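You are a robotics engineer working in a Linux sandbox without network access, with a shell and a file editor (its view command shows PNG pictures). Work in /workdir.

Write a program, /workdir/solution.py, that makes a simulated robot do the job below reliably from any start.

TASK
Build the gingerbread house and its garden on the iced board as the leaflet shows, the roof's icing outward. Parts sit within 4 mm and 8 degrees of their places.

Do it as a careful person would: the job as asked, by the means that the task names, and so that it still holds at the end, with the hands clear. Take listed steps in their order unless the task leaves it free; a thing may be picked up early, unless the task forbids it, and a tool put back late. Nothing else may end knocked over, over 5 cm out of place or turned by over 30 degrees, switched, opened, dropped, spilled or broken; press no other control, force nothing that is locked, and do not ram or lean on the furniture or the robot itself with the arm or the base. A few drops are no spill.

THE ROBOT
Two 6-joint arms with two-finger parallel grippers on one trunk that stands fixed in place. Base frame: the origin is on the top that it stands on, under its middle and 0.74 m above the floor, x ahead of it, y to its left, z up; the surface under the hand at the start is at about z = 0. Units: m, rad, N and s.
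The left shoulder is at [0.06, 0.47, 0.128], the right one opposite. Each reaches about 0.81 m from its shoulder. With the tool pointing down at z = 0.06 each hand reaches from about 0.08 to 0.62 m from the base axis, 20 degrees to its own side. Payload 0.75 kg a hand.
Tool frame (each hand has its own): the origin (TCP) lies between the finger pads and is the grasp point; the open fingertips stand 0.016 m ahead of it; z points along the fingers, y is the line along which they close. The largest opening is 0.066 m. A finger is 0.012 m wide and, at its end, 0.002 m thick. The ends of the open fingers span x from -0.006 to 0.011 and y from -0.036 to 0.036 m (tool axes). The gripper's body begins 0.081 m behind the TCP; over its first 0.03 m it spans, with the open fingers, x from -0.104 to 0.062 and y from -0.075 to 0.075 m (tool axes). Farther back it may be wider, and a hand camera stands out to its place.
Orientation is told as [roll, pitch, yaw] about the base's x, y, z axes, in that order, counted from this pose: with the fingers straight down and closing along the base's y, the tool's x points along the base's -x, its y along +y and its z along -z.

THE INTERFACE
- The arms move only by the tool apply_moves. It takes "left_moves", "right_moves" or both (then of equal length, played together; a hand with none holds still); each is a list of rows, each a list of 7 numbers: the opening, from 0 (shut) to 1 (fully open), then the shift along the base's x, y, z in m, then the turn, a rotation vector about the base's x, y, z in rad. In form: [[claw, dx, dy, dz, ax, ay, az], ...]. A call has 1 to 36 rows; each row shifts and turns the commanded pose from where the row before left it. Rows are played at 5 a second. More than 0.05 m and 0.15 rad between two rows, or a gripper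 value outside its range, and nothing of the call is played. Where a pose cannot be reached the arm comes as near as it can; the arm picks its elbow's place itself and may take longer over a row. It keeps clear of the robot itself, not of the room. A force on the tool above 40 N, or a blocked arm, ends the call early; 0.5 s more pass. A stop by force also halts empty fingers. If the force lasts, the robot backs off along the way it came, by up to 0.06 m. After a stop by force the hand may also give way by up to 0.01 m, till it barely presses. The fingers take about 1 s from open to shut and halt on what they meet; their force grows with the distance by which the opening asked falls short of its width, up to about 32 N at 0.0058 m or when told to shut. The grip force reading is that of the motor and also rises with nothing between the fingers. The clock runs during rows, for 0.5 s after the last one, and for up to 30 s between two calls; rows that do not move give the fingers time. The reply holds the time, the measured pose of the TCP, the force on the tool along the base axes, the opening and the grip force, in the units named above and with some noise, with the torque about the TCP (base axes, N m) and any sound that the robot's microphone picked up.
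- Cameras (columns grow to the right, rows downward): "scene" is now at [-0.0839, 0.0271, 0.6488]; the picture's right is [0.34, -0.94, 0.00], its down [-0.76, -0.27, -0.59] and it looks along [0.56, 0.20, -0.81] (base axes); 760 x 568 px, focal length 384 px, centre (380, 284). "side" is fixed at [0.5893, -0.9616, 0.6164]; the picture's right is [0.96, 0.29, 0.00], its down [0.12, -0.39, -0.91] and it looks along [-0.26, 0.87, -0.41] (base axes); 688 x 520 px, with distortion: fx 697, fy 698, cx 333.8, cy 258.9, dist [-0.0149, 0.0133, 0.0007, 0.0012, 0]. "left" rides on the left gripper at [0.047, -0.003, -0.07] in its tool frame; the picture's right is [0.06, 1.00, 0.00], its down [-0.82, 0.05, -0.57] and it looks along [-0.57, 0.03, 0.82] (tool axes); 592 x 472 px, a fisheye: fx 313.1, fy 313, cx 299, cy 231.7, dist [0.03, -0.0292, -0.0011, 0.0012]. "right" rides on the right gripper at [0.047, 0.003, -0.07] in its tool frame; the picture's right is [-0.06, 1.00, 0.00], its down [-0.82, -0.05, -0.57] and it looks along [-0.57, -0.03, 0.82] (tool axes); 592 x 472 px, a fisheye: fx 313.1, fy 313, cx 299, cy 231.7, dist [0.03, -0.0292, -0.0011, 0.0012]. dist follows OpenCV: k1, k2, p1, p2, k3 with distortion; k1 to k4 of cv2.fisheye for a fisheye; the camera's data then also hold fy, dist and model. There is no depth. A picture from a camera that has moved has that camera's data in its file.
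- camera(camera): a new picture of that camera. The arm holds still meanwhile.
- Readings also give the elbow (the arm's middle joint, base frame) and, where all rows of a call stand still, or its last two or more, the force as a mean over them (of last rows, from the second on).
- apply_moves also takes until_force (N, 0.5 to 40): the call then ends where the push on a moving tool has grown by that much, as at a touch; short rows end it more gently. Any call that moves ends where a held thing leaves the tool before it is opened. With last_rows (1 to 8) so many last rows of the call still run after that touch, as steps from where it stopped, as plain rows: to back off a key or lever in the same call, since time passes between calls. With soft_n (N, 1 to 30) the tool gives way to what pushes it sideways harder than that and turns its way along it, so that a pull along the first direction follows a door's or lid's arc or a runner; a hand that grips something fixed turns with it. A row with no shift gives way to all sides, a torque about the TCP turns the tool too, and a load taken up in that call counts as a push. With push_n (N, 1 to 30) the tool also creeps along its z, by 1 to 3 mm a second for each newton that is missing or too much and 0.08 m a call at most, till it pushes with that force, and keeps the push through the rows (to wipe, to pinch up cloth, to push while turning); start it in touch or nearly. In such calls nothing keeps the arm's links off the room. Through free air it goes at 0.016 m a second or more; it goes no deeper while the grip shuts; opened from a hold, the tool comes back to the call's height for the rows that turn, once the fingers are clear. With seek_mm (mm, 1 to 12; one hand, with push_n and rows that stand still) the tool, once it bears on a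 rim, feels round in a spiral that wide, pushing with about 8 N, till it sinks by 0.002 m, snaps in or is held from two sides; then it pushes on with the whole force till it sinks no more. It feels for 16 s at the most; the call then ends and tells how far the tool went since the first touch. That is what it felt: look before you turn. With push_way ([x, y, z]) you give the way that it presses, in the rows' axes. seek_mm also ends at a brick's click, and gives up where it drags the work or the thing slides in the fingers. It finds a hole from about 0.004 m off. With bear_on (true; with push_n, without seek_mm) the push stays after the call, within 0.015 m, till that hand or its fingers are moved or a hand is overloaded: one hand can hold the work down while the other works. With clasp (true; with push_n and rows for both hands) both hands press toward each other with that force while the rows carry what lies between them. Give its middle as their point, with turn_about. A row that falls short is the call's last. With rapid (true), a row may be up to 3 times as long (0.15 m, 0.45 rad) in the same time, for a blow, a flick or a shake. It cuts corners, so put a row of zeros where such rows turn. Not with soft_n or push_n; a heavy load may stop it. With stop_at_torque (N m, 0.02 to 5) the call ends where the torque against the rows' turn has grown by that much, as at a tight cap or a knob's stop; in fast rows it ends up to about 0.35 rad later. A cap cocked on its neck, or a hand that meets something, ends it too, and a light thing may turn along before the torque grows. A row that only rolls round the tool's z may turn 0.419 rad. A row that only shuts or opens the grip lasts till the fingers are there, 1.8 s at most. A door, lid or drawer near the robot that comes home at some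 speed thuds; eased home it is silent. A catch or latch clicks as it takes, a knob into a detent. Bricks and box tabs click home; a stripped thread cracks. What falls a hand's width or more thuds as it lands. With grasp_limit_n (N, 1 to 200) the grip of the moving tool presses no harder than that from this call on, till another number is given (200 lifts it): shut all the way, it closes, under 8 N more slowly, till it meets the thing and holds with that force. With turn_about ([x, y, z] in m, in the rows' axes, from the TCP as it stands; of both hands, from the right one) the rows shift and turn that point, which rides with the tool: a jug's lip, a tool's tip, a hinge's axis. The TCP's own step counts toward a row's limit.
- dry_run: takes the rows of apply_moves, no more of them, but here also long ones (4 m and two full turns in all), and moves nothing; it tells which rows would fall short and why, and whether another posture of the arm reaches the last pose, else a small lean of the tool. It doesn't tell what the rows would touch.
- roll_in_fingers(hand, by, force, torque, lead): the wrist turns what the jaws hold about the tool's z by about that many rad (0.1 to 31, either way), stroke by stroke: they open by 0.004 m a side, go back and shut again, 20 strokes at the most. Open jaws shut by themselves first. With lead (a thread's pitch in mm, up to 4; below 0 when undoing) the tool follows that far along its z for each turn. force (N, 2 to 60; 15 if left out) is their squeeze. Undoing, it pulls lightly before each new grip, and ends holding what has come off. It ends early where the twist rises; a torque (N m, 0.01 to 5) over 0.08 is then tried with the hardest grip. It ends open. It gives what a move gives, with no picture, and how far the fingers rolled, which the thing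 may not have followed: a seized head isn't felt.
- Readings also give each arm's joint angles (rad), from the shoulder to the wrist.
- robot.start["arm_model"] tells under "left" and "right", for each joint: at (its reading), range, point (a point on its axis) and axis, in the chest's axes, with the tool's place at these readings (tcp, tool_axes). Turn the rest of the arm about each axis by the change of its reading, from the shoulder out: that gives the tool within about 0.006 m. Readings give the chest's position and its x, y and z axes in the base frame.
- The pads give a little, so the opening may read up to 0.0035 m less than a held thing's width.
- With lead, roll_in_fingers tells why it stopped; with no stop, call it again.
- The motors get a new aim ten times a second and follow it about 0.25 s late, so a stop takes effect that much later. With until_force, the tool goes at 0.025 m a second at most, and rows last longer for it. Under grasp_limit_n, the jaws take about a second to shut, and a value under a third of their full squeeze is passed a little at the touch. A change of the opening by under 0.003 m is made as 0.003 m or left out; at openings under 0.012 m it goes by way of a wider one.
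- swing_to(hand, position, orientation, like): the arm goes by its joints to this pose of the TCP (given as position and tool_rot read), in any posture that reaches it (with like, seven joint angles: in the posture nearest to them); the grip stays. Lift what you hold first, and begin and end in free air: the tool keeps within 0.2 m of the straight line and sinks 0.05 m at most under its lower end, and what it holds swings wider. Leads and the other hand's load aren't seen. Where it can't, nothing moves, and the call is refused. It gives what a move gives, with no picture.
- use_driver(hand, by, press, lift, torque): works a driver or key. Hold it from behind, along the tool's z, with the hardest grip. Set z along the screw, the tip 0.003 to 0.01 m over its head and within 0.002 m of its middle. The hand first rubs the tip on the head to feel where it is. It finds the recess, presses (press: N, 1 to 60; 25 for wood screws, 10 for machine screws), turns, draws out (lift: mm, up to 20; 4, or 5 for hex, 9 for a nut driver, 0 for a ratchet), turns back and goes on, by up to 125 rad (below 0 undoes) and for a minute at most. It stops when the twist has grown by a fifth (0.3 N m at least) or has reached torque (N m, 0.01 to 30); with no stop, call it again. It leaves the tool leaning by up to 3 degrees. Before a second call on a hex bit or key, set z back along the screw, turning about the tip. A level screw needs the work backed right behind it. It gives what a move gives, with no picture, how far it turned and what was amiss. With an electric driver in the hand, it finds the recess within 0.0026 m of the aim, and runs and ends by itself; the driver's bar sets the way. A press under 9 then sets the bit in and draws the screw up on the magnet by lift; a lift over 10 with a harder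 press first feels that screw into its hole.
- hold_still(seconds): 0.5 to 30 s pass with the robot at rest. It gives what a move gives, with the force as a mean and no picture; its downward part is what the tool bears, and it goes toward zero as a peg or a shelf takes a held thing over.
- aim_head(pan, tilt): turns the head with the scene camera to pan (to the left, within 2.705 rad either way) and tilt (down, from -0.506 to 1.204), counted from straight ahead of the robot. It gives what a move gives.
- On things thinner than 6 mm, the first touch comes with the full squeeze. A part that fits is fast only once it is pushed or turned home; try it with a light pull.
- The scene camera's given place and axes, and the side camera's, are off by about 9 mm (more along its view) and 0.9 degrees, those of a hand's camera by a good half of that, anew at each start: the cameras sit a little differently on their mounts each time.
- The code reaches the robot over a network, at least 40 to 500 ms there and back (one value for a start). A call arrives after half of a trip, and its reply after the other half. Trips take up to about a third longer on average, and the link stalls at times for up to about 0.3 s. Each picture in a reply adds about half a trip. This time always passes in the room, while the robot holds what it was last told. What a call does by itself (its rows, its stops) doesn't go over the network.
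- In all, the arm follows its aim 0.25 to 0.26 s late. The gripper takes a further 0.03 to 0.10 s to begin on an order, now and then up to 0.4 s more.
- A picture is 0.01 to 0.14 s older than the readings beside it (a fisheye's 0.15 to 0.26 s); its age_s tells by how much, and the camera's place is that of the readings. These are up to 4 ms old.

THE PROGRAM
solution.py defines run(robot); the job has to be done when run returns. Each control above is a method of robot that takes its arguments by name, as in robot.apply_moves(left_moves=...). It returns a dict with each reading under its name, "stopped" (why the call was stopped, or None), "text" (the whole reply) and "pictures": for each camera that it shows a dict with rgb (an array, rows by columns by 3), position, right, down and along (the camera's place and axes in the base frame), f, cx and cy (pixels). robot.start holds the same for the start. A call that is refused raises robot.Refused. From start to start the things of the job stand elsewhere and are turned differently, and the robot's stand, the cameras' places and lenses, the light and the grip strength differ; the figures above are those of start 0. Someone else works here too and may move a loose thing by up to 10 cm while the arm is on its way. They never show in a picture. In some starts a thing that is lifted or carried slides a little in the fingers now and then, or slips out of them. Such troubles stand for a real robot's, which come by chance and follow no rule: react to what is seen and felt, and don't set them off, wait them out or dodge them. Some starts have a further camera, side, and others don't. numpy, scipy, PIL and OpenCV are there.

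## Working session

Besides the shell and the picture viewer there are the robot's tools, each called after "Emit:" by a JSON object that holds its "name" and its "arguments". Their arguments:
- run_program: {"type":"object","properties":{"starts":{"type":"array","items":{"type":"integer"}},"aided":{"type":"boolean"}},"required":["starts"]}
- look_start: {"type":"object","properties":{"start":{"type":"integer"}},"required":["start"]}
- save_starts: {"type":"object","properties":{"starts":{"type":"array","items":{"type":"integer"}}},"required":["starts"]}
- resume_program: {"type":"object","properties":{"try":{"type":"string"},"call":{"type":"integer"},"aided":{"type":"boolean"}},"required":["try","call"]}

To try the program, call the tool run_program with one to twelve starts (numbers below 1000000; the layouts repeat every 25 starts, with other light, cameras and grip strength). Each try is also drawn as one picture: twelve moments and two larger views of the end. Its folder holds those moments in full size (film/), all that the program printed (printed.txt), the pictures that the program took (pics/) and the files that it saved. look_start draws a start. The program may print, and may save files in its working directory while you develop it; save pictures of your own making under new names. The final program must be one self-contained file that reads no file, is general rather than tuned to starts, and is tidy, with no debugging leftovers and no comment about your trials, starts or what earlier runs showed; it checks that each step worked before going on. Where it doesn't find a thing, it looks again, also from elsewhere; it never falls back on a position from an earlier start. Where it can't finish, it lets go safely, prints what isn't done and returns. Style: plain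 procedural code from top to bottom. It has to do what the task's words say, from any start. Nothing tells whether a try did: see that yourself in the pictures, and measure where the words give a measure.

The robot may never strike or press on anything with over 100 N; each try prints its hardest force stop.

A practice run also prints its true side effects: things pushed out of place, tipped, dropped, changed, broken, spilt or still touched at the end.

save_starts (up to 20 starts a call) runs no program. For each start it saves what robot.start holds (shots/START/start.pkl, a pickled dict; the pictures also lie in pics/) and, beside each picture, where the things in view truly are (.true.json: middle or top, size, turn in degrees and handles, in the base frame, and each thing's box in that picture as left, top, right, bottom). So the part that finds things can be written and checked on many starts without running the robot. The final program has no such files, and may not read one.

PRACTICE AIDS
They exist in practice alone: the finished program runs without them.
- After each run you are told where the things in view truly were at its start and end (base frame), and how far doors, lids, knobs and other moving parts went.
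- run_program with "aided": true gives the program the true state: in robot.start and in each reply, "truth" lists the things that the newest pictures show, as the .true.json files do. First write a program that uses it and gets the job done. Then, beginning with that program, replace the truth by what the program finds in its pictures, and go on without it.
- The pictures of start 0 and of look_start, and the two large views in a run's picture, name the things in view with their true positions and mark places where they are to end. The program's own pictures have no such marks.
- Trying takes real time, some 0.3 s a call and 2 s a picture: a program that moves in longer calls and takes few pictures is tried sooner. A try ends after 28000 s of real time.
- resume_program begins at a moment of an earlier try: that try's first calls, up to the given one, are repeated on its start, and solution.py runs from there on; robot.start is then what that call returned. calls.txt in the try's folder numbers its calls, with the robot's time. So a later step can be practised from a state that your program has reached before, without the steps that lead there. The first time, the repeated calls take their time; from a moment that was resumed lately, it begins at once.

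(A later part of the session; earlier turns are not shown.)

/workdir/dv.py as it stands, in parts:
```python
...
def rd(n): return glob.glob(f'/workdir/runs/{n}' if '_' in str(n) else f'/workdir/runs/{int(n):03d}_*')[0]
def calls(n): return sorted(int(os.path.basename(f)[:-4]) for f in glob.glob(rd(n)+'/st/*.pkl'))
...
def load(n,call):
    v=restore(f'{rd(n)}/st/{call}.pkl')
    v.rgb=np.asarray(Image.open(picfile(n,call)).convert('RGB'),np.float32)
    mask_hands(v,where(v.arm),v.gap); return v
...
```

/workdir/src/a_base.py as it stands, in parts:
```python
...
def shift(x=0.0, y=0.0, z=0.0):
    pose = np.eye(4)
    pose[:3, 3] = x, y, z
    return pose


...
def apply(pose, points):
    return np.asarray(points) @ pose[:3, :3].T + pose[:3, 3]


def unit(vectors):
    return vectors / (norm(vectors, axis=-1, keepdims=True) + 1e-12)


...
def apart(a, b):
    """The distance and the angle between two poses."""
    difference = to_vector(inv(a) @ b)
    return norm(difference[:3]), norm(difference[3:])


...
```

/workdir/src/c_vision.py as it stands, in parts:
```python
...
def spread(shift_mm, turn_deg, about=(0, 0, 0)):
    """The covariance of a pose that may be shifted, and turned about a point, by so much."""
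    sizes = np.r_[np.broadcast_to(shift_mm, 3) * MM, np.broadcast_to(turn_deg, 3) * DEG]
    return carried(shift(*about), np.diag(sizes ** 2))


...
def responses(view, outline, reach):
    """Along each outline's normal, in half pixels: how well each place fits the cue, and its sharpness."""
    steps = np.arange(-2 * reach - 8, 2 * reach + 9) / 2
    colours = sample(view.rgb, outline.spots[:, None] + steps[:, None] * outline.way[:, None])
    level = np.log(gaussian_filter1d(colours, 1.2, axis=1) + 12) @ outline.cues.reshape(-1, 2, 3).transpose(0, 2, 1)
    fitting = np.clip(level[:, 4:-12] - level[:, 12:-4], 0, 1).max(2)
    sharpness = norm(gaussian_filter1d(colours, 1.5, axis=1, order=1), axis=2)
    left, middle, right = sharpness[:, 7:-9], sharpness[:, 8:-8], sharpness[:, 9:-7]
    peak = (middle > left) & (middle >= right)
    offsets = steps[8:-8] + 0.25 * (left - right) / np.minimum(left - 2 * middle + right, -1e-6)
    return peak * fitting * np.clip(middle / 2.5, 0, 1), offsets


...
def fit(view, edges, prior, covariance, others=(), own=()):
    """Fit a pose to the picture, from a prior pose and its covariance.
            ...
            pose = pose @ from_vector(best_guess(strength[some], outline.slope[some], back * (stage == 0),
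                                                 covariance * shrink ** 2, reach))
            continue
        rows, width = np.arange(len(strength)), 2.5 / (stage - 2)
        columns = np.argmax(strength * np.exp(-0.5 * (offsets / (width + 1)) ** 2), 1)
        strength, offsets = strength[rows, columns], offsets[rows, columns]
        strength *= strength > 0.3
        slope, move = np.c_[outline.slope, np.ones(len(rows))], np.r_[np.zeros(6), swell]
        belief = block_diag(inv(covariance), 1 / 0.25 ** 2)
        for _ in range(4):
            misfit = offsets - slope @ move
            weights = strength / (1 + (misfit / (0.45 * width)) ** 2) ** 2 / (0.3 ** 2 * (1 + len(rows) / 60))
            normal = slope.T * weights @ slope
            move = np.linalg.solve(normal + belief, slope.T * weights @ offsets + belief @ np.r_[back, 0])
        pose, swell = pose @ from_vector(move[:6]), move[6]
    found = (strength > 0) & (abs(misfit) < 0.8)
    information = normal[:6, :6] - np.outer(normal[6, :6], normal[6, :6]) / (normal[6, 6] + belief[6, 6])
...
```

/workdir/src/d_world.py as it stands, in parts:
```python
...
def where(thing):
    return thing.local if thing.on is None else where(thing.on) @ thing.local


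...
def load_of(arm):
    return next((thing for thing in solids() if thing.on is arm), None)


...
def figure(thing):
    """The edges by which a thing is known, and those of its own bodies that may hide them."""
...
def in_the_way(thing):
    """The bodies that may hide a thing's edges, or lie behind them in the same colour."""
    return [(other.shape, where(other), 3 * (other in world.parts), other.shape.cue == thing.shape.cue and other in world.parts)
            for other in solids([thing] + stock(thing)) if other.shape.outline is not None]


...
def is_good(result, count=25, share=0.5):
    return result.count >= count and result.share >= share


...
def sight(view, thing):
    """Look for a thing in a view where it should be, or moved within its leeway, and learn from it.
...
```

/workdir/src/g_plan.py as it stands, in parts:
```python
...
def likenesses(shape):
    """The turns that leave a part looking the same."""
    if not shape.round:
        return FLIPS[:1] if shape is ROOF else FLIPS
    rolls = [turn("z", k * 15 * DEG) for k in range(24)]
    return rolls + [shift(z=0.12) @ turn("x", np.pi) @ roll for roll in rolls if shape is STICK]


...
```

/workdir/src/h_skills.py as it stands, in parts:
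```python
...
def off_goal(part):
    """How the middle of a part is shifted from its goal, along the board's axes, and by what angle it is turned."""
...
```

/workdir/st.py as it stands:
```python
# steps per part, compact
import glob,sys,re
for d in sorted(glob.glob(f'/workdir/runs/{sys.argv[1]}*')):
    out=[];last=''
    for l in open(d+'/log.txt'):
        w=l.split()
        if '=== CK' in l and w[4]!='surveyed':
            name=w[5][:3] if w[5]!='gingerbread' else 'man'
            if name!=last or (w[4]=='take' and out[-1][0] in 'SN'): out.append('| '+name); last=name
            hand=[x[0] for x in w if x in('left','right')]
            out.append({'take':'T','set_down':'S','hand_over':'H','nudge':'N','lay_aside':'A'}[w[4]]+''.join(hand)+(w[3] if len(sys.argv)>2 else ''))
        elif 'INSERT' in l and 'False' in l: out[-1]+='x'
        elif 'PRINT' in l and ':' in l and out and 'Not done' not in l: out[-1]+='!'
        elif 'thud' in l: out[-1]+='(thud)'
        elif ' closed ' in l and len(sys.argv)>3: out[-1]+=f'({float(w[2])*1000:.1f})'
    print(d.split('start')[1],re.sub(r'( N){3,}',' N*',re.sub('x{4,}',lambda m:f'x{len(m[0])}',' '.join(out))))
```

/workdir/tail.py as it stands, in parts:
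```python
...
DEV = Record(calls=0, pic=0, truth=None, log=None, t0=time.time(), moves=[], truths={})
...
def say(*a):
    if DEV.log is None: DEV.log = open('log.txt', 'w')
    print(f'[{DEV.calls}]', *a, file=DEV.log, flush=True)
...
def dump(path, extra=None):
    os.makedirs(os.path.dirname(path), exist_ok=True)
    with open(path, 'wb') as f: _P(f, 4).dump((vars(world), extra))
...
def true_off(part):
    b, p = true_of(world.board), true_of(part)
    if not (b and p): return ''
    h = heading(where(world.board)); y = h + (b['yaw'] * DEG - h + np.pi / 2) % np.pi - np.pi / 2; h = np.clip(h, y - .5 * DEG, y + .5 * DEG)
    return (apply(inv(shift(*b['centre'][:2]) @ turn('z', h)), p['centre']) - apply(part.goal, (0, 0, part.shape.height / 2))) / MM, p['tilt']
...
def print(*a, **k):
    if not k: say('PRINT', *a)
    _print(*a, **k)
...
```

```bash
cd /workdir && cat tail.py build.py dv.py; cat tp.py; cat sv.py; cat tj.py; nproc; free -g
```

```text
# ================================================================ DEV TAIL
import pickle, time, sys, os, traceback, io
np.set_printoptions(precision=1, suppress=True, linewidth=200)
DEV = Record(calls=0, pic=0, truth=None, log=None, t0=time.time(), moves=[], truths={})
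def mm(p): return np.round(to_vector(p) * np.r_[[1000] * 3, [1 / DEG] * 3], 2)
def say(*a):
    if DEV.log is None: DEV.log = open('log.txt', 'w')
    print(f'[{DEV.calls}]', *a, file=DEV.log, flush=True)
SHAPES = {k: v for k, v in list(globals().items()) if isinstance(v, Record) and hasattr(v, 'edges')}
SHAPES.update(LOLLIPOPS)
class _P(pickle.Pickler):
    def persistent_id(s, o):
        if isinstance(o, Record):
            for k, v in SHAPES.items():
                if v is o: return k
        if isinstance(o, _Robot): return 'robot'
        if isinstance(o, np.ndarray) and o.ndim >= 2 and o.shape[:2] == (472, 592): return 'img%d' % o.ndim
    def reducer_override(s, o):
        if o is Record: return eval, ('Record',)
        return NotImplemented
class _U(pickle.Unpickler):
    def persistent_load(s, k): return None if k == 'robot' else np.zeros((472, 592, 3), np.float32) if k == 'img3' else np.zeros((472, 592), np.uint8) if k == 'img2' else SHAPES[k]
    def find_class(s, m, n):
        return (lambda _: Record) if n == 'eval' else super().find_class(m, n)
def dump(path, extra=None):
    os.makedirs(os.path.dirname(path), exist_ok=True)
    with open(path, 'wb') as f: _P(f, 4).dump((vars(world), extra))
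def restore(path):
    d, extra = _U(open(path, 'rb')).load(); vars(world).clear(); vars(world).update(d); return extra
class _Robot:
    def __init__(s, r): s.r = r; s.start = r.start; s.Refused = r.Refused
    def __getattr__(s, n):
        f = getattr(s.r, n)
        def g(**k):
            DEV.calls += 1
            r = f(**k)
            if n == 'apply_moves':
                DEV.reply = r
                h = 'left' if 'left_moves' in k else 'right'
                DEV.moves.append((DEV.calls, h, len(k[h + '_moves']), r['time'], world.arms[h == 'right'].aim.copy(), joint_reading(r, h), r[h + '_ft_force'], r[h + '_finger_gap']))
                extra = [l for l in r['text'].split('\n') if any(w in l.lower() for w in ('sound', 'hear', 'short', 'could not', 'thud', 'crack'))]
                if r['stopped'] or extra: say('REPLY', r['stopped'], extra)
            if r.get('truth'): DEV.truth = r['truth']; DEV.truths[DEV.calls] = r['truth']
            return r
        return g
def wrap(name):
    def deco(f):
        if name not in globals(): return
        g = globals()[name]
        globals()[name] = lambda *a, **k: f(g, *a, **k)
    return deco
@wrap('photograph')
def _(g, arm):
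    v = g(arm); v.call = DEV.calls; dump(f'st/{DEV.calls}.pkl', v); cv2.imwrite(f'st/{DEV.calls}.png', np.uint8(v.rgb[..., ::-1]), [cv2.IMWRITE_PNG_COMPRESSION, 1]); return v
@wrap('sight')
def _(g, view, thing, *a, **k):
    DEV.fits = []; before = inv(view.pose) @ where(thing); DEV.sur = -1
    ok = g(view, thing, *a, **k)
    say(f'  sight {view.call}{view.arm.name[0]} {thing.name}', 'ok' if ok else 'NO', ' '.join(f'{r.count}/{r.share:.2f}s{getattr(r, "sur", -1):.0f}' for r in DEV.fits), *((mm(inv(before) @ inv(view.pose) @ where(thing)),) if ok else ()))
    return ok
@wrap('surprise')
def _(g, *a):
    DEV.sur = a[2].sur = g(*a); return DEV.sur
@wrap('fit')
def _(g, *a, **k):
    r = g(*a, **k); getattr(DEV, 'fits', []).append(r); return r
@wrap('sight_fingers')
def _(g, view):
    DEV.fits = []; g(view); say(f'  fingers {view.call}{view.arm.name[0]}', ' '.join(f'{r.count}/{r.share:.2f}' for r in DEV.fits), mm(inv(view.arm.mount) @ view.arm.camera.local))
@wrap('discover')
def _(g, view, thing, *a):
    DEV.fits = []; ok = g(view, thing, *a); say(f'  discover {view.call}{view.arm.name[0]} {thing.name}', ok, ' '.join(f'{r.count}/{r.share:.2f}' for r in DEV.fits), mm(where(thing)) if ok else ''); return ok
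@wrap('travel')
def _(g, arm, goal, *a):
    t = time.process_time(); g(arm, goal, *a); say(f'travel {arm.name}', mm(where(arm))[:3], 'err', mm(inv(forward(arm.name, goal)) @ arm.on.local), f'cpu {time.process_time() - t:.1f}')
@wrap('survey')
def _(g):
    r = g()
    for a in world.arms: say(a.name, 'offsets', a.offsets / DEG, 'sd', np.sqrt(np.diag(world.covariance)[a.on.rows]) / DEG)
    for t in solids(world.parts): say(t.name, mm(where(t)))
    ck('surveyed')
    return r
def ck(tag):
    dump(f'ck/{DEV.calls}.pkl'); say('=== CK', DEV.calls, tag, 't', round(time.time() - DEV.t0))
@wrap('take')
def _(g, part, hold):
    ck(f'take {part.name} {hold.arm.name} grip {mm(hold.grip.pose @ PINCH)} cost {hold.cost:.1f}'); g(part, hold)
@wrap('set_down')
def _(g, part, hold):
    ck(f'set_down {part.name} {hold.arm.name} q {hold.q}'); g(part, hold); result(part)
@wrap('nudge')
def _(g, part):
    ck(f'nudge {part.name}'); g(part); result(part)
@wrap('lay_aside')
def _(g, part):
    ck(f'lay_aside {part.name}'); g(part)
def result(part):
    o, a = off_goal(part); say('RESULT', part.name, 'LOST' * part.lost, o / MM, round(a / DEG, 1), 'true', true_off(part))
def true_of(thing):
    m = apply(where(thing), (0, 0, thing.shape.height / 2)); c = [t for t in DEV.truth or [] if thing.name.split()[-1] in t['name'] and thing.name.split()[0].replace('yellow', '').replace('red', '') in t['name']]
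    return min(c, key=lambda t: norm(m - t['centre']), default=None)
def true_off(part):
    b, p = true_of(world.board), true_of(part)
    if not (b and p): return ''
    h = heading(where(world.board)); y = h + (b['yaw'] * DEG - h + np.pi / 2) % np.pi - np.pi / 2; h = np.clip(h, y - .5 * DEG, y + .5 * DEG)
    return (apply(inv(shift(*b['centre'][:2]) @ turn('z', h)), p['centre']) - apply(part.goal, (0, 0, part.shape.height / 2))) / MM, p['tilt']
@wrap('hand_over')
def _(g, part, h):
    ck(f'hand_over {part.name} grip {mm(h.grip.pose @ PINCH)}'); g(part, h)
@wrap('glide')
def _(g, arm, *tools, **k):
    g(arm, *tools, **k); p = load_of(arm); f = p.local if p else np.eye(4)
    say(f'   glide {arm.name[0]}{"*" * k.get("touching", 0)} err', mm(inv(tools[-1] @ f) @ where(arm) @ f), 'F', DEV.reply[arm.name + '_ft_force'])
@wrap('close_on')
def _(g, arm, *a):
    try: g(arm, *a)
    finally: say('   closed', arm.gap, DEV.reply[arm.name + '_grip_force'])
@wrap('insert')
def _(g, arm, part, goal, aside):
    r = g(arm, part, goal, aside); say('INSERT', part.name, r, mm(inv(where(world.board) @ goal) @ where(part))); return r
@wrap('spot_lollipop')
def _(g, view, part):
    DEV.fits = []; r = g(view, part)
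    if DEV.fits: say('  spot', view.call, part.name, r, ' '.join(f'{r.count}/{r.share:.2f}' for r in DEV.fits), mm(where(part) @ shift(z=.034))[:3] if r else '')
    return r
_print = print
def print(*a, **k):
    if not k: say('PRINT', *a)
    _print(*a, **k)
_run = run
def run(robot):
    try:
        if RESUME:
            restore(RESUME); world.robot = _Robot(robot); DEV.calls = int(os.path.basename(RESUME)[:-4]); world.robot.start['time'] and take_readings(world.robot.start); (globals().get('experiment') or build)()
        else:
            _run(_Robot(robot))
            if 'experiment' in globals(): experiment()
    except Exception:
        print(traceback.format_exc()[-200:]); say(traceback.format_exc())
    pickle.dump(DEV.moves, open('moves.pkl', 'wb')); pickle.dump(DEV.truths, open('truths.pkl', 'wb'))
    print('calls', DEV.calls, 'real', round(time.time() - DEV.t0), 'cpu', round(time.process_time()), 'sim', DEV.reply['time'])
import glob,sys
# build.py [final] [resume=path] [exp=file]
s=''.join(open(f).read() for f in sorted(glob.glob('/workdir/src/*.py')))
opt=dict((a.split('=')+[''])[:2] for a in sys.argv[1:])
if 'final' not in opt:
    s+='\nRESUME = %r\n'%opt.get('resume')+open('/workdir/tail.py').read()+(open(opt['exp']).read() if 'exp' in opt else '')
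open('/workdir/solution.py','w').write(s); compile(s,'solution.py','exec'); print(s.count('\n'),'lines')
# load src + dev tail offline
import glob,pickle,json,sys,os
import numpy as np
RESUME=None
for _f in sorted(glob.glob('/workdir/src/*.py'))+['/workdir/tail.py']: exec(compile(open(_f).read(),_f,'exec'))
DEV.log=sys.stdout
from PIL import Image
def rd(n): return glob.glob(f'/workdir/runs/{n}' if '_' in str(n) else f'/workdir/runs/{int(n):03d}_*')[0]
def calls(n): return sorted(int(os.path.basename(f)[:-4]) for f in glob.glob(rd(n)+'/st/*.pkl'))
def picfile(n,call):
    f=f'{rd(n)}/st/{call}.png'
    return f if os.path.exists(f) else [f for f in sorted(glob.glob(rd(n)+'/pics/*t.png')) if '/000_' not in f][calls(n).index(call)]
def load(n,call):
    v=restore(f'{rd(n)}/st/{call}.pkl')
    v.rgb=np.asarray(Image.open(picfile(n,call)).convert('RGB'),np.float32)
    mask_hands(v,where(v.arm),v.gap); return v
def bgr(v,g=0.8): return (255*(np.clip(v.rgb[:,:,::-1],0,255)/255.)**g).astype(np.uint8)
def tile(ims,cols,path='/workdir/v/a.png'):
    h=max(i.shape[0] for i in ims); w=max(i.shape[1] for i in ims)
    ims=[cv2.copyMakeBorder(i,0,h-i.shape[0],0,w-i.shape[1],cv2.BORDER_CONSTANT) for i in ims]
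    while len(ims)%cols: ims.append(ims[0]*0)
    cv2.imwrite(path,np.vstack([np.hstack(ims[i:i+cols]) for i in range(0,len(ims),cols)]))
def draw(v,fits,k=2,crop=None):
    im=bgr(v); im[v.hidden>0]=im[v.hidden>0]//4*3+np.uint8([30,0,0]); im=cv2.resize(im,None,fx=k,fy=k,interpolation=cv2.INTER_CUBIC)
    for f in fits:
        if not hasattr(f,'outline'): continue
        for s,ok in zip(f.outline.spots,f.found): cv2.circle(im,tuple(np.int32((s+.5)*k*4-2)),4,(255,255,0) if ok else (255,0,255),-1,cv2.LINE_AA,2)
    if crop: im=im[int(crop[1]*k):int(crop[3]*k),int(crop[0]*k):int(crop[2]*k)]
    cv2.putText(im,str(v.call),(5,22),0,0.7,(0,255,255),2)
    return im
class Fake:
    def __init__(s,n): s.start=pickle.load(open(f'/workdir/shots/{n}/start.pkl','rb'))
    def swing_to(s,**k): pass

def survey_views(n,last):
    vs=[load(n,c) for c in calls(n) if c<=last]
    restore(f'{rd(n)}/st/{vs[-1].call}.pkl')
    for v in vs: v.arm=world.arms[v.arm.name=='right']; recall(v)
    return vs
from dv import *
import time
T=pickle.load(open('truth.pkl','rb'))
def layout(n):
    set_up(Fake(n)); world.floor=0; world.side_wall=.62
    t=T[n]
    def g(name): return [shift(*x['centre'][:2])@turn('z',x['yaw']*DEG) for x in t if name in x['name']]
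    put(world.board,None,g('board')[0],NUDGE); put(world.rack,None,g('door')[0]@shift(y=-.06),NUDGE); put(world.tray,None,g('stick')[0]@shift(y=.095),NUDGE)
    for p,x in zip(world.parts[-2:],[x for x in t if x['name']=='lollipop']):
        a=(x['yaw']-90)*DEG; way=unit(np.r_[np.cos(a),np.sin(a),.09])
        put(p,None,from_axes(UP,way,np.array(x['centre'])-.034*way),NUDGE)
    add_thing('leaflet',LEAFLET,None,shift(.49,.16)@turn('z',-np.pi/2)); add_thing('leaflet',LEAFLET,None,shift(.55,-.33)@turn('z',-np.pi/2))
    for a in world.arms: note_joints(a,a.home)
if __name__=='__main__':
  for n in map(int,sys.argv[1:]):
    layout(n); out=[]; t0=time.time()
    for part in world.parts:
        t1=time.time()
        try:
            starts=best_holds(part,[where(part)],.035,.1); s=''
            while True:
                a,b,h=plan(part,starts,.1 if not s else .04); s+=a.arm.name[0].upper()
                if b: s+=f'{a.cost:.0f}{b.cost:.0f}'; break
                starts=[Record(arm=a.arm.other,grip=h.grip,cost=0)]
                if len(s)>4: s+='loop'; break
        except Trouble as e: s='X%d/%d'%(len(starts),len(best_holds(part,release_poses(part),part.entry+.02,.12)))
        out.append(s); put(part,world.board,part.goal,IN_SLOT)
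    print(n,mm(where(world.board))[[0,1,5]],' '.join(out),f'{time.time()-t0:.0f}s',flush=True)
# sv.py run k cols call[:thing[,thing]][@size] ...   overlays of fits, cropped around the first thing
from dv import *
n=sys.argv[1]; cols=int(sys.argv[2]); ims=[]
for a in sys.argv[3:]:
    a,_,size=a.partition('@'); c,_,names=a.partition(':'); v=load(n,int(c)); fs=[]
    things=[(load_of(world.arms[0]) or load_of(world.arms[1])) if x=='h' else world.board if x=='b' else world.tray if x=='t' else world.rack if x=='r' else world.parts[int(x)] for x in names.split(',') if x]
    for t in things:
        DEV.fits=[]; sight(v,t); fs.append(max(DEV.fits,key=lambda e:e.count*e.share))
    if size:
        m=pixels(v,apply(where(things[0]),things[0].shape.surface)); m=(m.min(0)+m.max(0))/2; r=int(size)/2; m=np.clip(m,r,(592-r,472-r))
        crop=(m[0]-r,m[1]-r,m[0]+r,m[1]+r); ims.append(draw(v,fs,400/int(size),crop))
    else: ims.append(draw(v,fs,1))
tile(ims,cols)
# tj.py run from to : true pose of the held part relative to goal (part's goal frame) at each call, with the log
from dv import *
import re
n=sys.argv[1]; a,b=map(int,sys.argv[2:4]); T=pickle.load(open(rd(n)+'/truths.pkl','rb')); cs=calls(n)
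L={}
for l in open(rd(n)+'/log.txt'):
    m=re.match(r'\[(\d+)\] +(glide|sight|INSERT)(.*)',l)
    if m and 'board' not in l: L[int(m[1])]=L.get(int(m[1]),'')+' '+m[2][0]+re.sub(r'( \d+/\S+)( \d+/\S+)+',r'\1',m[3])
for c in range(a,b+1):
    restore(f'{rd(n)}/st/{max(x for x in cs if x<=c)}.pkl'); part=load_of(world.arms[0]) or load_of(world.arms[1]); DEV.truth=T.get(c)
    if not part: continue
    t=true_off(part); R=min((part.goal@l for l in likenesses(part.shape)[:2]),key=lambda g:apart(where(world.board)@g,where(part))[1])[:3,:3]
    p=true_of(part); yaw=(p['yaw']-heading(where(world.board)@part.goal)/DEG+90)%180-90 if p else 0
    say(c,'T',t and R.T@t[0],t and t[1],round(yaw,1),L.get(c,''))
2
               total        used        free      shared  buff/cache   available
Mem:               3           0           3           0           0           3
Swap:              0           0           0
```

```bash
cd /workdir && cat ti.py; python3 - <<'E'
import pickle
T=pickle.load(open('runs/016_start31/truths.pkl','rb'))
k=sorted(T)[60]; print(len(T),k,T[k][:2])
E
python3 st.py 016 | cut -c1-330
```

```text
# insert statistics: est. error before descent, true error before descent
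from dv import *
import re
pre=sys.argv[1]; rows=[]
for d in sorted(glob.glob(f'/workdir/runs/{pre}*')):
    T=pickle.load(open(d+'/truths.pkl','rb')); L=open(d+'/log.txt').read().split('\n'); errs=[]; first=None; k=0
    for l in L:
        if '=== CK' in l: name=' '.join(l.split()[5:7]); k=0; first=None; star=[]
        m=re.match(r'\[(\d+)\]\s+glide (.)(\*?) err \[(.*?)\] F (.*)',l)
        if m:
            e=np.array(m[4].split(),float)
            if not m[3]: last=e; first=None
            elif first is None: first=(int(m[1]),last,e,eval(m[5])[2],m[2])
        if 'INSERT' in l and 'red' not in l:
            rows.append((d.split('start')[1],name[:9],k,'True' in l,first)); k+=1
import collections
c=collections.Counter((r[1],r[3]) for r in rows if r[2]==0); say({k[0]:f'{c[k[0],True]}/{c[k[0],True]+c[k[0],False]}' for k in c})
for r in rows:
    if not r[3] and r[2]<int(sys.argv[2]): say(r[0],r[1],r[2],r[4][0],r[4][4],r[4][1][:3],r[4][2][:3],r[4][3])
1421 61 [{'name': 'iced house board', 'centre': [0.241, 0.242, 0.008], 'size': [0.28, 0.21, 0.016], 'yaw': -179.0, 'tilt': 0, 'foot_top_z': [0.0, 0.016]}, {'name': 'gingerbread side wall', 'centre': [0.286, 0.206, 0.07], 'size': [0.124, 0.006, 0.08], 'yaw': -89.0, 'tilt': 2, 'foot_top_z': [0.027, 0.112]}]
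26 | sid Tl Slx | sid Tl Slx | doo Tl Sl | win Tl Sl | roo Tl Sl | roo Tl Sl | can Tl Sl | low Tl Sl | low Tr Sr | poi Tl H H H H H H H!!!!! A Tl H H H H H H Sl | man Tl Sl | fen Tr Srxxx | yel Tr H Slx6! Slx5 | yel Tl Slx5 | red Tr!!!!!
27 | sid Tl Sl | sid Tl Sl | doo Tl Sl | win Tl Sl | roo Tl Sl | roo Tl Sl | can Tl Sl | low Tl Slx | low Tr Sr | poi Tr H H H H H Sl | poi Tr!!!!! A | man Tl Sl | fen Tr Srx6! Srx6! Srx!!!!! | red Tl Slx6! Slx6! Slx6! Slx6! Slx6! A
28 | sid Tl Slxx | sid Tl Sl | doo Tl Sl | win Tl Sl | roo Tl Sl N* | roo Tl Sl | can Tl Sl | low Tl Sl | low Tr Sr | poi Tl Sl | poi Tr!!!!! A | man Tl Slx | fen Tr Sr | yel Tl Sl | red Tl Slx6! Slx6! Slx6! H H Slx6! Slx!
30 | sid Tl Sl | sid Tl Slx6! Sl | doo Tl Sl | win Tl Sl | roo Tl Sl | roo Tl Sl | can Tr H Sl | low Tl Sl | low Tr Srx | poi Tl Sl | poi Tr H H H H H H Sr | man Tl Slx6! Slx6! Slx6! Slx | fen Tr Sr! Sr | yel Tr Sr | red Tr H Slx6! Slx6! Slx5! | red Tl H H Slx6! Slx6! A
31 | sid Tl Slx6! Slx5 | sid Tl Slx6! Slx6! Slx6! Slx6! Slx6! A | low Tl Sl | low Tl Sl | poi Tr H H H Slx6! H(thud) H H H H H Sl | poi Tl Sl | man Tl Sl | fen Tl Sl | yel Tr H Sl | red Tl! Tl H H Slx6! Slx6! Slx4! | red Tl Slx6! A
32 | sid Tl Slx | sid Tl Sl | doo Tl Sl | win Tl Sl | roo Tl Sl | roo Tl Sl | can Tl Sl | low Tl Sl | low Tl Sl | poi Tl H!!!!! A Tr H H H H H H H H H H H H H H H H H H H A | man Tl Sl | fen Tl Sl! Sl! Sl | yel Tr H Sl | red Tl H H Slx6! Slx6! Slx6! Slx6! Slxx!
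33 | sid Tl Sl | sid Tl Sl | doo Tl Sl | win Tl Sl | roo Tl Sl | roo Tl Sl | can Tl Sl | low Tl Sl | low Tr! Tr Sr | poi Tl H!!!!! A Tl Sl | man Tl Sl | fen Tl Sl | yel Tl Sl | red Tr H Slx6! Slx6! Slx6! Slx6! Slx6! A
34 | sid Tl Sl | sid Tl Sl | doo Tl Sl | win Tl Sl | roo Tl Sl | roo Tl Sl | can Tl Sl | low Tl Sl | low Tr Sr | poi Tl H H Sl | poi Tl H H H H H H H H H! H H H H H H H H H H A! | man Tr!!!!! A | fen Tr H(thud) H Srxxx | yel Tr Sr | red Tr!!
35 | sid Tl Slx6! Slx6! H Sr!!! | sid Tl Sl | low Tl Sl | low Tl H H Slxxx!!!!! | poi Tl H H H H H H H H H Srx6! H H H H H H H H H A | man Tl Sl | fen Tl Sl!!!!!!!!!!
36 | sid Tl Sl | sid Tl Sl | doo Tl Sl | win Tl Sl | roo Tl Sl | roo Tl Sl | can Tl Sl | low Tl Slx | low Tl Slxx! | poi Tl H H H H Sl | poi Tl H H H H H H Slxx | man Tl Slx | fen Tl Slx5 | yel Tr Sr | red Tr H Slx6! Slx6! Slx6! Slxxx!!
42 | red Tl A | sid Tl Slx | sid Tl Sl | doo Tl Sl | win Tl Sl | roo Tl Sl | roo Tl Sl | can Tl Sl | low Tl Sl | low Tr Sr | poi Tl H!!!!! A Tl H H Sl | man Tl Sl | fen Tr Sr | yel Tr Sr | red Tr H Slx6! Sl | red Tl Slx6! Slx6! Slx6! Slx6! A
43 | sid Tl Sl | sid Tl Sl | doo Tl Sl | win Tl Sl | roo Tl Sl | roo Tl Sl N* | can Tl Sl | low Tl Sl | low Tl Sl | poi Tl!!!!! A Tl H!!!!! A | man Tl Slx6! Slx6! Slx | fen Tl Slx5 | yel Tr H Sl!!!!!
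```

```bash
cd /workdir && cat > tk.py <<'E'
# per insertion series: true minus estimated pose of the held part at the end of line_up (goal frame), observer direction
from dv import *
import re
pre=sys.argv[1]; show=sys.argv[2] if len(sys.argv)>2 else 'fail'; allr=[]
for d in sorted(glob.glob(f'/workdir/runs/{pre}*')):
    T=pickle.load(open(d+'/truths.pkl','rb')); L=open(d+'/log.txt').read().split('\n'); n=os.path.basename(d); cs=calls(n); k=0; first=None
    for l in L:
        if '=== CK' in l: k=0; first=None
        m=re.match(r'\[(\d+)\]\s+glide (.)(\*?) err \[(.*?)\] F (.*)',l)
        if m:
            if not m[3]: first=None; last=np.array(m[4].split(),float)
            elif first is None: first=(int(m[1]),last)
        if 'INSERT' in l and 'red' not in l and first:
            c=max(x for x in cs if x<first[0]); v=load(n,c); part=load_of(world.arms[0]) or load_of(world.arms[1])
            sight(v,world.board) if 0 else None
            DEV.log=open('/dev/null','w'); sight(v,world.board); sight(v,part); DEV.log=sys.stdout
            DEV.truth=T.get(c); t=true_off(part); e=off_goal(part)[0]/MM
            R=min((part.goal@x for x in likenesses(part.shape)),key=lambda g:apart(where(world.board)@g,where(part))[1])[:3,:3]
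            eye=apply(inv(where(part)),v.pose[:3,3])/MM
            if t: allr.append((n.split('start')[1],part.name[:7],k,'True' in l,c,R.T@(t[0]-e),first[1][:3],eye))
            k+=1
pickle.dump(allr,open('v/tk.pkl','wb'))
E
timeout 550 python3 tk.py 016; python3 - <<'E'
import pickle,numpy as np
np.set_printoptions(precision=1,suppress=True,linewidth=200)
A=pickle.load(open('/workdir/v/tk.pkl','rb'))
import itertools
for ok in (True,False):
    e=np.array([a[5] for a in A if a[3]==ok and 'yellow' not in a[1]]); print(ok,len(e),'mean',e.mean(0),'sd',e.std(0),'med abs',np.median(abs(e),0))
for key,g in itertools.groupby([a for a in A if not a[3]],key=lambda a:a[:2]):
    g=list(g); print(*key,len(g),g[0][4],'first',g[0][5],'ctl',g[0][6],'eye',g[0][7].round(-1).astype(int),'| med',np.median([a[5] for a in g],0),'sd',np.std([a[5] for a in g],0))
E
```

```text
True 103 mean [ 0.7  2.3 -1.4] sd [ 5.  16.2 11.6] med abs [0.5 0.7 0.5]
False 150 mean [ 1.1  2.  -0.6] sd [ 5.5 16.5 12.3] med abs [1.9 1.7 1.7]
26 side wa 2 59 first [-0.4 -0.9 -0.9] ctl [-0.7  0.2 -0.8] eye [100 150 140] | med [-0.1 -0.7 -0.4] sd [0.3 0.2 0.5]
26 fence 3 615 first [0.4 1.8 1. ] ctl [ 0.1 -0.4 -1.9] eye [110  90 130] | med [1.1 1.1 0.8] sd [0.4 0.4 0.3]
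26 yellow  16 699 first [-3.7  0.2  0.4] ctl [-0.1  0.1 -0.2] eye [190 -60 110] | med [-3.6  0.1 -1. ] sd [1.1 1.1 0.6]
27 lower t 1 257 first [-0.5  0.4  1. ] ctl [-1.5  0.1 -0.4] eye [ 140 -130  240] | med [-0.5  0.4  1. ] sd [0. 0. 0.]
27 fence 13 482 first [-0.2  1.6  1.7] ctl [-1.   0.2 -0.2] eye [ 20 130 160] | med [1.2 1.4 1.7] sd [0.6 0.4 0.5]
28 side wa 2 62 first [-1.3 -0.5  0.6] ctl [0.6 0.2 0.4] eye [-160 -100   80] | med [-1.6 -0.4  0.1] sd [0.3 0.1 0.5]
28 gingerb 1 608 first [ 2.3 -1.3  1.4] ctl [-0.6 -0.8 -0.3] eye [140 -80 140] | med [ 2.3 -1.3  1.4] sd [0. 0. 0.]
30 side wa 6 90 first [-0.3  1.8  0.7] ctl [ 0.7  0.  -0.6] eye [-90 160 100] | med [-0.2  1.7  0.1] sd [0.2 0.2 0.3]
30 lower t 1 383 first [-0.4  0.5 -0. ] ctl [ 0.2 -1.1 -1.2] eye [-60 150 180] | med [-0.4  0.5 -0. ] sd [0. 0. 0.]
30 gingerb 19 591 first [ 3.2 -1.6  1.9] ctl [-0.7  0.2 -0.6] eye [140 -80 140] | med [ 4.1 -2.2  2.6] sd [0.6 0.4 0.4]
31 side wa 41 63 first [3.2 1.7 3. ] ctl [-1.1 -0.2 -1. ] eye [140  60 150] | med [-3.4 -1.8  2.1] sd [3.4 1.9 1.1]
31 pointed 6 753 first [-5.1 -0.2 -3.6] ctl [-0.3 -0.4 -1. ] eye [290 140 140] | med [-0.6 -1.1 -1. ] sd [1.7 0.7 1. ]
32 side wa 1 60 first [-1.1 -0.4  0.6] ctl [ 1.   0.2 -0.5] eye [-170 -130   80] | med [-1.1 -0.4  0.6] sd [0. 0. 0.]
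34 pointed 3 718 first [ 34.9 116.1 -86.8] ctl [ 0.2 -0.9  0.5] eye [-40   0 120] | med [ 34.8 117.1 -85. ] sd [0.  0.5 1. ]
35 side wa 12 71 first [ 1.2  0.9 -3. ] ctl [0.3 0.5 0.3] eye [-310 -120  160] | med [ 1.2  0.9 -3.5] sd [0.5 0.4 1.1]
35 lower t 3 402 first [-2.1 -0.1 -0.5] ctl [ 0.4 -0.  -0.3] eye [120 160 150] | med [-0.2  0.3 -0.5] sd [1.  0.3 0.2]
35 pointed 6 634 first [-0.5 -0.4  0.1] ctl [ 0.1 -0.1 -0. ] eye [ -60 -140  160] | med [-0.6 -0.   0.2] sd [0.4 0.4 0.4]
36 lower t 3 256 first [ 0.3 -0.2 -0.5] ctl [0.1 1.9 1.4] eye [-60 150 160] | med [-0.9 -1.3  0.3] sd [0.5 0.6 0.4]
36 pointed 2 534 first [ 1.8 -2.5  1.9] ctl [0.4 0.3 0.2] eye [ 110 -150  150] | med [ 3.  -2.5  2.3] sd [1.2 0.  0.4]
36 gingerb 1 589 first [-1.2 -0.4 -0.2] ctl [-2.1 -1.8  0.5] eye [ 100 -170  120] | med [-1.2 -0.4 -0.2] sd [0. 0. 0.]
36 fence 5 637 first [2.5 2.4 2.6] ctl [0.1 0.3 0.1] eye [ 70  80 140] | med [1.8 2.4 1.7] sd [0.3 0.2 0.4]
42 side wa 1 73 first [-0.7 -0.1  0.3] ctl [-0.5 -0.  -0.2] eye [  50 -140  170] | med [-0.7 -0.1  0.3] sd [0. 0. 0.]
43 gingerb 13 573 first [ 3.8 -2.9  3.4] ctl [-0.1 -0.1  0.3] eye [100 -70 170] | med [ 1.8 -1.5  1.7] sd [0.9 0.5 0.7]
43 fence 5 775 first [0.8 2.5 0.4] ctl [0.4 0.4 0.3] eye [ 50 150 220] | med [1.2 2.6 0.9] sd [0.3 0.4 0.4]
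```

```bash
cd /workdir && cat > tl.py <<'E'
# vision-only relative pose (wide priors) against the truth, along the view ray and across it
from dv import *
import itertools
A=pickle.load(open('v/tk.pkl','rb')); rows=[]; Ts={}
for key,g in itertools.groupby(A,key=lambda a:a[:2]):
  g=list(g)
  for a in g[:1]+g[3:4]:
    if norm(a[5])>15: continue
    n='016_start'+a[0]; c=a[4]
    if n not in Ts: Ts={n:pickle.load(open(rd(n)+'/truths.pkl','rb'))}
    v=load(n,c); part=load_of(world.arms[0]) or load_of(world.arms[1]); DEV.truth=Ts[n].get(c); b=world.board
    DEV.log=open('/dev/null','w'); sight(v,b); sight(v,part); DEV.log=sys.stdout
    t=true_off(part)[0]; mid=shift(z=part.shape.height/2); true=apply(part.goal@mid,(0,0,0))+t*MM
    fb=fit(v,figure(b)[0],where(b),spread(2,.7),in_the_way(b)); 
    if not is_good(fb): continue
    e,own=figure(part); fp=fit(v,e,where(part),spread(2.5,1.5,(0,0,.03)),in_the_way(part),own)
    if not is_good(fp,15): continue
    eye=apply(inv(where(b)),v.pose[:3,3]); ray=unit(eye-true)
    def err(B,P): return (true-(inv(B)@P@mid)[:3,3])/MM
    e0,e1,e2=err(where(b),where(part)),err(fb.pose,where(part)),err(fb.pose,fp.pose)
    sd=np.sqrt(np.diag(inv(fp.information+1e-3*np.eye(6)))[:3]).max()/MM
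    rows.append((a[0],a[1],c,norm(eye-true)/MM,e0@ray,e1@ray,e2@ray,norm(e2-ray*(e2@ray)),fb.swell,fp.swell,fb.count,fb.share,fp.count,fp.share,sd))
pickle.dump(rows,open('v/tl.pkl','wb'))
for name in sorted({r[1] for r in rows}):
    x=np.array([r[3:] for r in rows if r[1]==name]); say(name,len(x),'dist',x[:,0].mean().round(),'ekf,board free,both free: mean',x[:,1:4].mean(0),'sd',x[:,1:4].std(0),'across',x[:,4].mean().round(1),'swell',x[:,5:7].mean(0).round(2),x[:,5:7].std(0).round(2),'formal',np.median(x[:,-1]).round(1))
for r in rows:
    if abs(r[4])>2.5 or abs(r[6])>2.5: say(*r[:3],np.array(r[3:]).round(1))
E
timeout 550 python3 tl.py
```

```text
[0] door ga 10 dist 210.0 ekf,board free,both free: mean [0.9 1.  1.2] sd [0.9 0.9 1.2] across 0.6 swell [-0.1 -0.2] [0.1 0.1] formal 0.5
[0] fence 15 dist 199.0 ekf,board free,both free: mean [1.5 1.6 2.8] sd [1.4 1.3 1.3] across 0.7 swell [-0.1 -0.1] [0.1 0.1] formal 0.8
[0] gingerb 13 dist 212.0 ekf,board free,both free: mean [1.9 2.  3.3] sd [2.  1.9 1.4] across 0.7 swell [-0.2 -0.2] [0.1 0.1] formal 1.5
[0] lower t 12 dist 232.0 ekf,board free,both free: mean [0.5 0.5 1.9] sd [1.5 1.5 1.7] across 0.8 swell [-0.2 -0.2] [0.1 0.1] formal 1.7
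[0] pointed 12 dist 223.0 ekf,board free,both free: mean [0.5 0.6 0.6] sd [2.  2.1 2.2] across 0.8 swell [-0.2 -0.2] [0.1 0.1] formal 1.1
[0] side wa 17 dist 226.0 ekf,board free,both free: mean [0.6 0.8 1.2] sd [2.  1.9 2.2] across 0.7 swell [-0.1 -0.2] [0.1 0.2] formal 0.5
[0] window  10 dist 216.0 ekf,board free,both free: mean [0.9 1.1 1.3] sd [0.9 1.1 1.2] across 0.9 swell [-0.1 -0.2] [0.1 0.2] formal 0.5
[0] yellow  10 dist 214.0 ekf,board free,both free: mean [-0.  -0.6 -0.5] sd [1.8 1.7 1.7] across 1.2 swell [-0.1 -0.1] [0.1 0.1] formal 2.0
[0] 26 fence 615 [173.5   1.7   1.5   3.1   0.9  -0.1  -0.1 139.    1.   58.    0.9   0.8]
[0] 26 fence 656 [173.5   1.7   1.8   2.9   0.5  -0.1  -0.1 138.    1.   59.    0.9   0.8]
[0] 26 yellow  699 [221.3  -3.   -4.2  -4.    2.   -0.1  -0.2 182.    0.8  37.    0.7   1.2]
[0] 27 door ga 115 [232.2   3.    2.9   3.8   1.1  -0.1  -0.4 229.    0.8 167.    0.7   0.5]
[0] 27 fence 525 [188.    3.    2.7   3.8   0.5  -0.2  -0.1 200.    1.   65.    1.    1. ]
[0] 28 gingerb 608 [194.7   3.    2.6   4.2   0.1  -0.2  -0.2 182.    0.9  43.    0.9   2.2]
[0] 30 window  227 [222.2   1.2   2.4   3.    1.   -0.    0.  140.    0.9  98.    1.    1. ]
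[0] 30 gingerb 591 [186.7   4.1   4.4   5.8   0.4  -0.1  -0.2 181.    0.9  48.    1.    1.3]
[0] 30 gingerb 631 [181.7   4.5   4.7   5.5   0.5  -0.1  -0.2 175.    0.9  45.    0.9   1.5]
[0] 31 side wa 63 [187.8   4.6   4.6   6.5   1.   -0.2  -0.1 392.    0.9 105.    0.9   0.9]
[0] 31 side wa 104 [189.7   4.2   4.2   5.4   0.4  -0.2  -0.1 387.    0.9  99.    0.8   0.9]
[0] 31 lower t 653 [230.1  -3.2  -3.   -0.    0.2  -0.3  -0.3 171.    0.9  40.    0.9   1.8]
[0] 32 gingerb 644 [241.1   0.7   0.7   2.8   0.4  -0.1  -0.1  88.    0.7  53.    0.9   1.2]
[0] 33 gingerb 390 [210.5   1.8   2.    3.5   2.   -0.1  -0.2 178.    0.9  55.    0.9   1.8]
[0] 35 side wa 71 [354.4  -2.5  -1.8  -1.8   2.2  -0.2  -0.1 279.    0.8 105.    1.   20.1]
[0] 35 side wa 113 [354.5  -3.6  -3.2  -2.5   1.1  -0.2  -0.1 262.    0.8  86.    0.8  23.6]
[0] 35 lower t 428 [230.1   0.4   0.4   4.2   1.3  -0.2  -0.5 153.    0.9  51.    0.8   1.3]
[0] 35 fence 899 [174.4  -0.5   0.2   3.6   0.4  -0.1  -0.2 146.    0.7  64.    0.9   0.8]
[0] 36 pointed 416 [217.    2.    2.5   3.5   0.8  -0.1  -0.2  98.    1.   58.    0.9   1.3]
[0] 36 pointed 561 [201.2   5.7   6.    6.3   0.6  -0.1  -0.1 112.    0.9  40.    0.8   1.9]
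[0] 36 gingerb 589 [212.9  -0.3   0.9   3.9   1.4  -0.2  -0.3 163.    0.7  60.    0.9   1. ]
[0] 36 fence 637 [156.9   4.3   4.    4.8   0.8  -0.2   0.  207.    0.9  61.    0.9   0.8]
[0] 36 fence 675 [156.6   3.    2.9   3.6   0.6  -0.1  -0.1 214.    1.   59.    0.9   0.8]
[0] 42 window  166 [205.1   2.5   2.7   2.7   0.5  -0.2  -0.4  77.    0.8 133.    0.8   0.5]
[0] 42 lower t 280 [296.9   3.4   3.4   6.4   0.5  -0.4  -0.4 225.    0.9  28.    0.8   2.8]
[0] 42 gingerb 429 [264.2   2.3   2.5   2.9   0.3  -0.2  -0.2 297.    0.8  48.    0.9   2.6]
[0] 42 fence 457 [159.5   1.3   1.5   2.9   0.9  -0.2  -0.  120.    0.8  58.    0.9   0.7]
[0] 43 gingerb 573 [176.9   5.7   5.7   4.7   1.1  -0.2  -0.1 233.    1.   50.    0.8   1.5]
[0] 43 gingerb 613 [170.5   3.    3.    2.5   0.7  -0.2   0.  219.    1.   46.    0.8   1.2]
[0] 43 fence 775 [256.5   2.    1.9   3.6   1.6  -0.2  -0.1 196.    1.   58.    0.9   1.6]
[0] 43 fence 816 [194.5   3.    3.5   5.1   1.3  -0.2  -0.  126.    0.8  53.    0.9   1.1]
```

```bash
cd /workdir && cat > tm.py <<'E'
# variants of the edge finder: vision-only depth error
from dv import *
import dv
if not os.path.exists('v/cases.pkl'):
    A=pickle.load(open('v/tl.pkl','rb')); C=[]; Ts={}
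    for a in A:
        n='016_start'+a[0]; c=a[2]
        if n not in Ts: Ts={n:pickle.load(open(rd(n)+'/truths.pkl','rb'))}
        C.append((n,c,Ts[n].get(c)))
    pickle.dump(C,open('v/cases.pkl','wb'))
C=pickle.load(open('v/cases.pkl','rb'))
src=open('src/c_vision.py').read()
variants={
 'base':[],
 'lin':[("sharpness = norm(gaussian_filter1d(colours, 1.5, axis=1, order=1), axis=2)","sharpness = norm(gaussian_filter1d(colours**2.2/128**1.2/2.2, 1.5, axis=1, order=1), axis=2)")],
 'free':[("1 / 0.25 ** 2","1 / 1 ** 2")],
}
for name in sys.argv[1:]:
    s=src
    for a,b in variants[name]: assert a in s; s=s.replace(a,b)
    exec(s,vars(dv)); fit=dv.fit; rows=[]
    for n,c,truth in C:
        v=load(n,c); part=load_of(world.arms[0]) or load_of(world.arms[1]); DEV.truth=truth; b=world.board
        t=true_off(part)[0]; mid=shift(z=part.shape.height/2); true=apply(part.goal@mid,(0,0,0))+t*MM
        fb=fit(v,figure(b)[0],where(b),spread(2,.7),in_the_way(b))
        e,own=figure(part); fp=fit(v,e,where(part),spread(2.5,1.5,(0,0,.03)),in_the_way(part),own)
        if not is_good(fp,15) or not is_good(fb): continue
        eye=apply(inv(where(b)),v.pose[:3,3]); ray=unit(eye-true); e2=(true-(inv(fb.pose)@fp.pose@mid)[:3,3])/MM
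        rows.append((part.name[:7],n[-2:],e2@ray,norm(e2-ray*(e2@ray)),fb.swell,fp.swell,fb.share,fp.share,np.sqrt(np.mean(fp.misfit[fp.found]**2))))
    print(name)
    for k in sorted({r[0] for r in rows}):
        x=np.array([r[2:] for r in rows if r[0]==k]); print('  ',k,len(x),'depth',x[:,0].mean().round(1),'sd',x[:,0].std().round(1),*x[:,1:].mean(0).round(2))
    print('   by start',{k:float(np.mean([r[2] for r in rows if r[1]==k]).round(1)) for k in sorted({r[1] for r in rows})})
E
timeout 570 python3 tm.py base lin free
```

```text
[0] PRINT base
base
[0] PRINT    door ga 10 depth 1.2 sd 1.2 0.55 -0.15 -0.26 0.84 0.83 0.26
   door ga 10 depth 1.2 sd 1.2 0.55 -0.15 -0.26 0.84 0.83 0.26
[0] PRINT    fence 15 depth 2.8 sd 1.2 0.71 -0.14 -0.09 0.88 0.93 0.24
   fence 15 depth 2.8 sd 1.2 0.71 -0.14 -0.09 0.88 0.93 0.24
[0] PRINT    gingerb 13 depth 3.3 sd 1.5 0.7 -0.18 -0.18 0.89 0.88 0.29
   gingerb 13 depth 3.3 sd 1.5 0.7 -0.18 -0.18 0.89 0.88 0.29
[0] PRINT    lower t 12 depth 1.4 sd 0.9 0.84 -0.2 -0.16 0.94 0.87 0.28
   lower t 12 depth 1.4 sd 0.9 0.84 -0.2 -0.16 0.94 0.87 0.28
[0] PRINT    pointed 12 depth 0.6 sd 2.2 0.82 -0.16 -0.17 0.94 0.79 0.3
   pointed 12 depth 0.6 sd 2.2 0.82 -0.16 -0.17 0.94 0.79 0.3
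[0] PRINT    side wa 17 depth 1.4 sd 2.2 0.64 -0.15 -0.2 0.91 0.88 0.27
   side wa 17 depth 1.4 sd 2.2 0.64 -0.15 -0.2 0.91 0.88 0.27
[0] PRINT    window  10 depth 1.3 sd 1.2 0.88 -0.15 -0.23 0.91 0.91 0.25
   window  10 depth 1.3 sd 1.2 0.88 -0.15 -0.23 0.91 0.91 0.25
[0] PRINT    yellow  10 depth -0.6 sd 1.7 1.24 -0.05 -0.14 0.79 0.87 0.26
   yellow  10 depth -0.6 sd 1.7 1.24 -0.05 -0.14 0.79 0.87 0.26
[0] PRINT    by start {'26': -0.1, '27': 1.9, '28': 1.6, '30': 1.9, '31': 1.9, '32': 1.4, '33': 1.3, '34': 0.8, '35': 0.8, '36': 2.6, '42': 1.8, '43': 2.0}
   by start {'26': -0.1, '27': 1.9, '28': 1.6, '30': 1.9, '31': 1.9, '32': 1.4, '33': 1.3, '34': 0.8, '35': 0.8, '36': 2.6, '42': 1.8, '43': 2.0}
[0] PRINT lin
lin
[0] PRINT    door ga 10 depth 0.5 sd 1.3 0.52 0.03 -0.24 0.84 0.84 0.26
   door ga 10 depth 0.5 sd 1.3 0.52 0.03 -0.24 0.84 0.84 0.26
[0] PRINT    fence 15 depth 1.5 sd 1.2 0.73 0.06 -0.07 0.91 0.92 0.24
   fence 15 depth 1.5 sd 1.2 0.73 0.06 -0.07 0.91 0.92 0.24
[0] PRINT    gingerb 13 depth 2.2 sd 1.8 0.61 0.03 -0.1 0.92 0.88 0.31
   gingerb 13 depth 2.2 sd 1.8 0.61 0.03 -0.1 0.92 0.88 0.31
[0] PRINT    lower t 12 depth 0.5 sd 1.4 0.84 0.04 -0.08 0.96 0.86 0.28
   lower t 12 depth 0.5 sd 1.4 0.84 0.04 -0.08 0.96 0.86 0.28
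[0] PRINT    pointed 12 depth -0.1 sd 2.1 1.04 0.03 -0.13 0.98 0.76 0.31
   pointed 12 depth -0.1 sd 2.1 1.04 0.03 -0.13 0.98 0.76 0.31
[0] PRINT    side wa 17 depth 0.3 sd 2.7 0.72 0.07 -0.2 0.94 0.89 0.26
   side wa 17 depth 0.3 sd 2.7 0.72 0.07 -0.2 0.94 0.89 0.26
[0] PRINT    window  10 depth -0.2 sd 0.9 0.79 0.05 -0.24 0.91 0.92 0.25
   window  10 depth -0.2 sd 0.9 0.79 0.05 -0.24 0.91 0.92 0.25
[0] PRINT    yellow  10 depth -1.7 sd 2.0 0.92 0.02 0.06 0.82 0.85 0.23
   yellow  10 depth -1.7 sd 2.0 0.92 0.02 0.06 0.82 0.85 0.23
[0] PRINT    by start {'26': -0.7, '27': 0.4, '28': 0.5, '30': 1.2, '31': 0.2, '32': 0.3, '33': 0.6, '34': 0.7, '35': -0.9, '36': 1.4, '42': 0.7, '43': 1.1}
   by start {'26': -0.7, '27': 0.4, '28': 0.5, '30': 1.2, '31': 0.2, '32': 0.3, '33': 0.6, '34': 0.7, '35': -0.9, '36': 1.4, '42': 0.7, '43': 1.1}
[0] PRINT free
free
[0] PRINT    door ga 10 depth 0.7 sd 1.1 0.54 -0.18 -0.56 0.84 0.84 0.25
   door ga 10 depth 0.7 sd 1.1 0.54 -0.18 -0.56 0.84 0.84 0.25
[0] PRINT    fence 15 depth 1.9 sd 1.6 0.73 -0.22 -0.32 0.88 0.92 0.24
   fence 15 depth 1.9 sd 1.6 0.73 -0.22 -0.32 0.88 0.92 0.24
[0] PRINT    gingerb 13 depth 2.4 sd 1.5 0.71 -0.21 -0.36 0.89 0.89 0.29
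   gingerb 13 depth 2.4 sd 1.5 0.71 -0.21 -0.36 0.89 0.89 0.29
[0] PRINT    lower t 12 depth 0.2 sd 1.3 0.81 -0.23 -0.43 0.94 0.87 0.28
   lower t 12 depth 0.2 sd 1.3 0.81 -0.23 -0.43 0.94 0.87 0.28
[0] PRINT    pointed 12 depth -0.2 sd 2.0 0.81 -0.19 -0.39 0.94 0.79 0.29
   pointed 12 depth -0.2 sd 2.0 0.81 -0.19 -0.39 0.94 0.79 0.29
[0] PRINT    side wa 17 depth 0.4 sd 2.1 0.6 -0.17 -0.51 0.91 0.89 0.25
   side wa 17 depth 0.4 sd 2.1 0.6 -0.17 -0.51 0.91 0.89 0.25
[0] PRINT    window  10 depth -0.0 sd 1.3 0.83 -0.19 -0.72 0.91 0.93 0.22
   window  10 depth -0.0 sd 1.3 0.83 -0.19 -0.72 0.91 0.93 0.22
[0] PRINT    yellow  10 depth -1.0 sd 1.9 1.25 -0.09 -0.21 0.79 0.87 0.26
   yellow  10 depth -1.0 sd 1.9 1.25 -0.09 -0.21 0.79 0.87 0.26
[0] PRINT    by start {'26': -0.6, '27': 0.4, '28': 0.8, '30': 1.3, '31': 1.0, '32': 0.3, '33': 0.3, '34': 0.2, '35': -0.4, '36': 1.6, '42': 1.2, '43': 1.2}
   by start {'26': -0.6, '27': 0.4, '28': 0.8, '30': 1.3, '31': 1.0, '32': 0.3, '33': 0.3, '34': 0.2, '35': -0.4, '36': 1.6, '42': 1.2, '43': 1.2}
```

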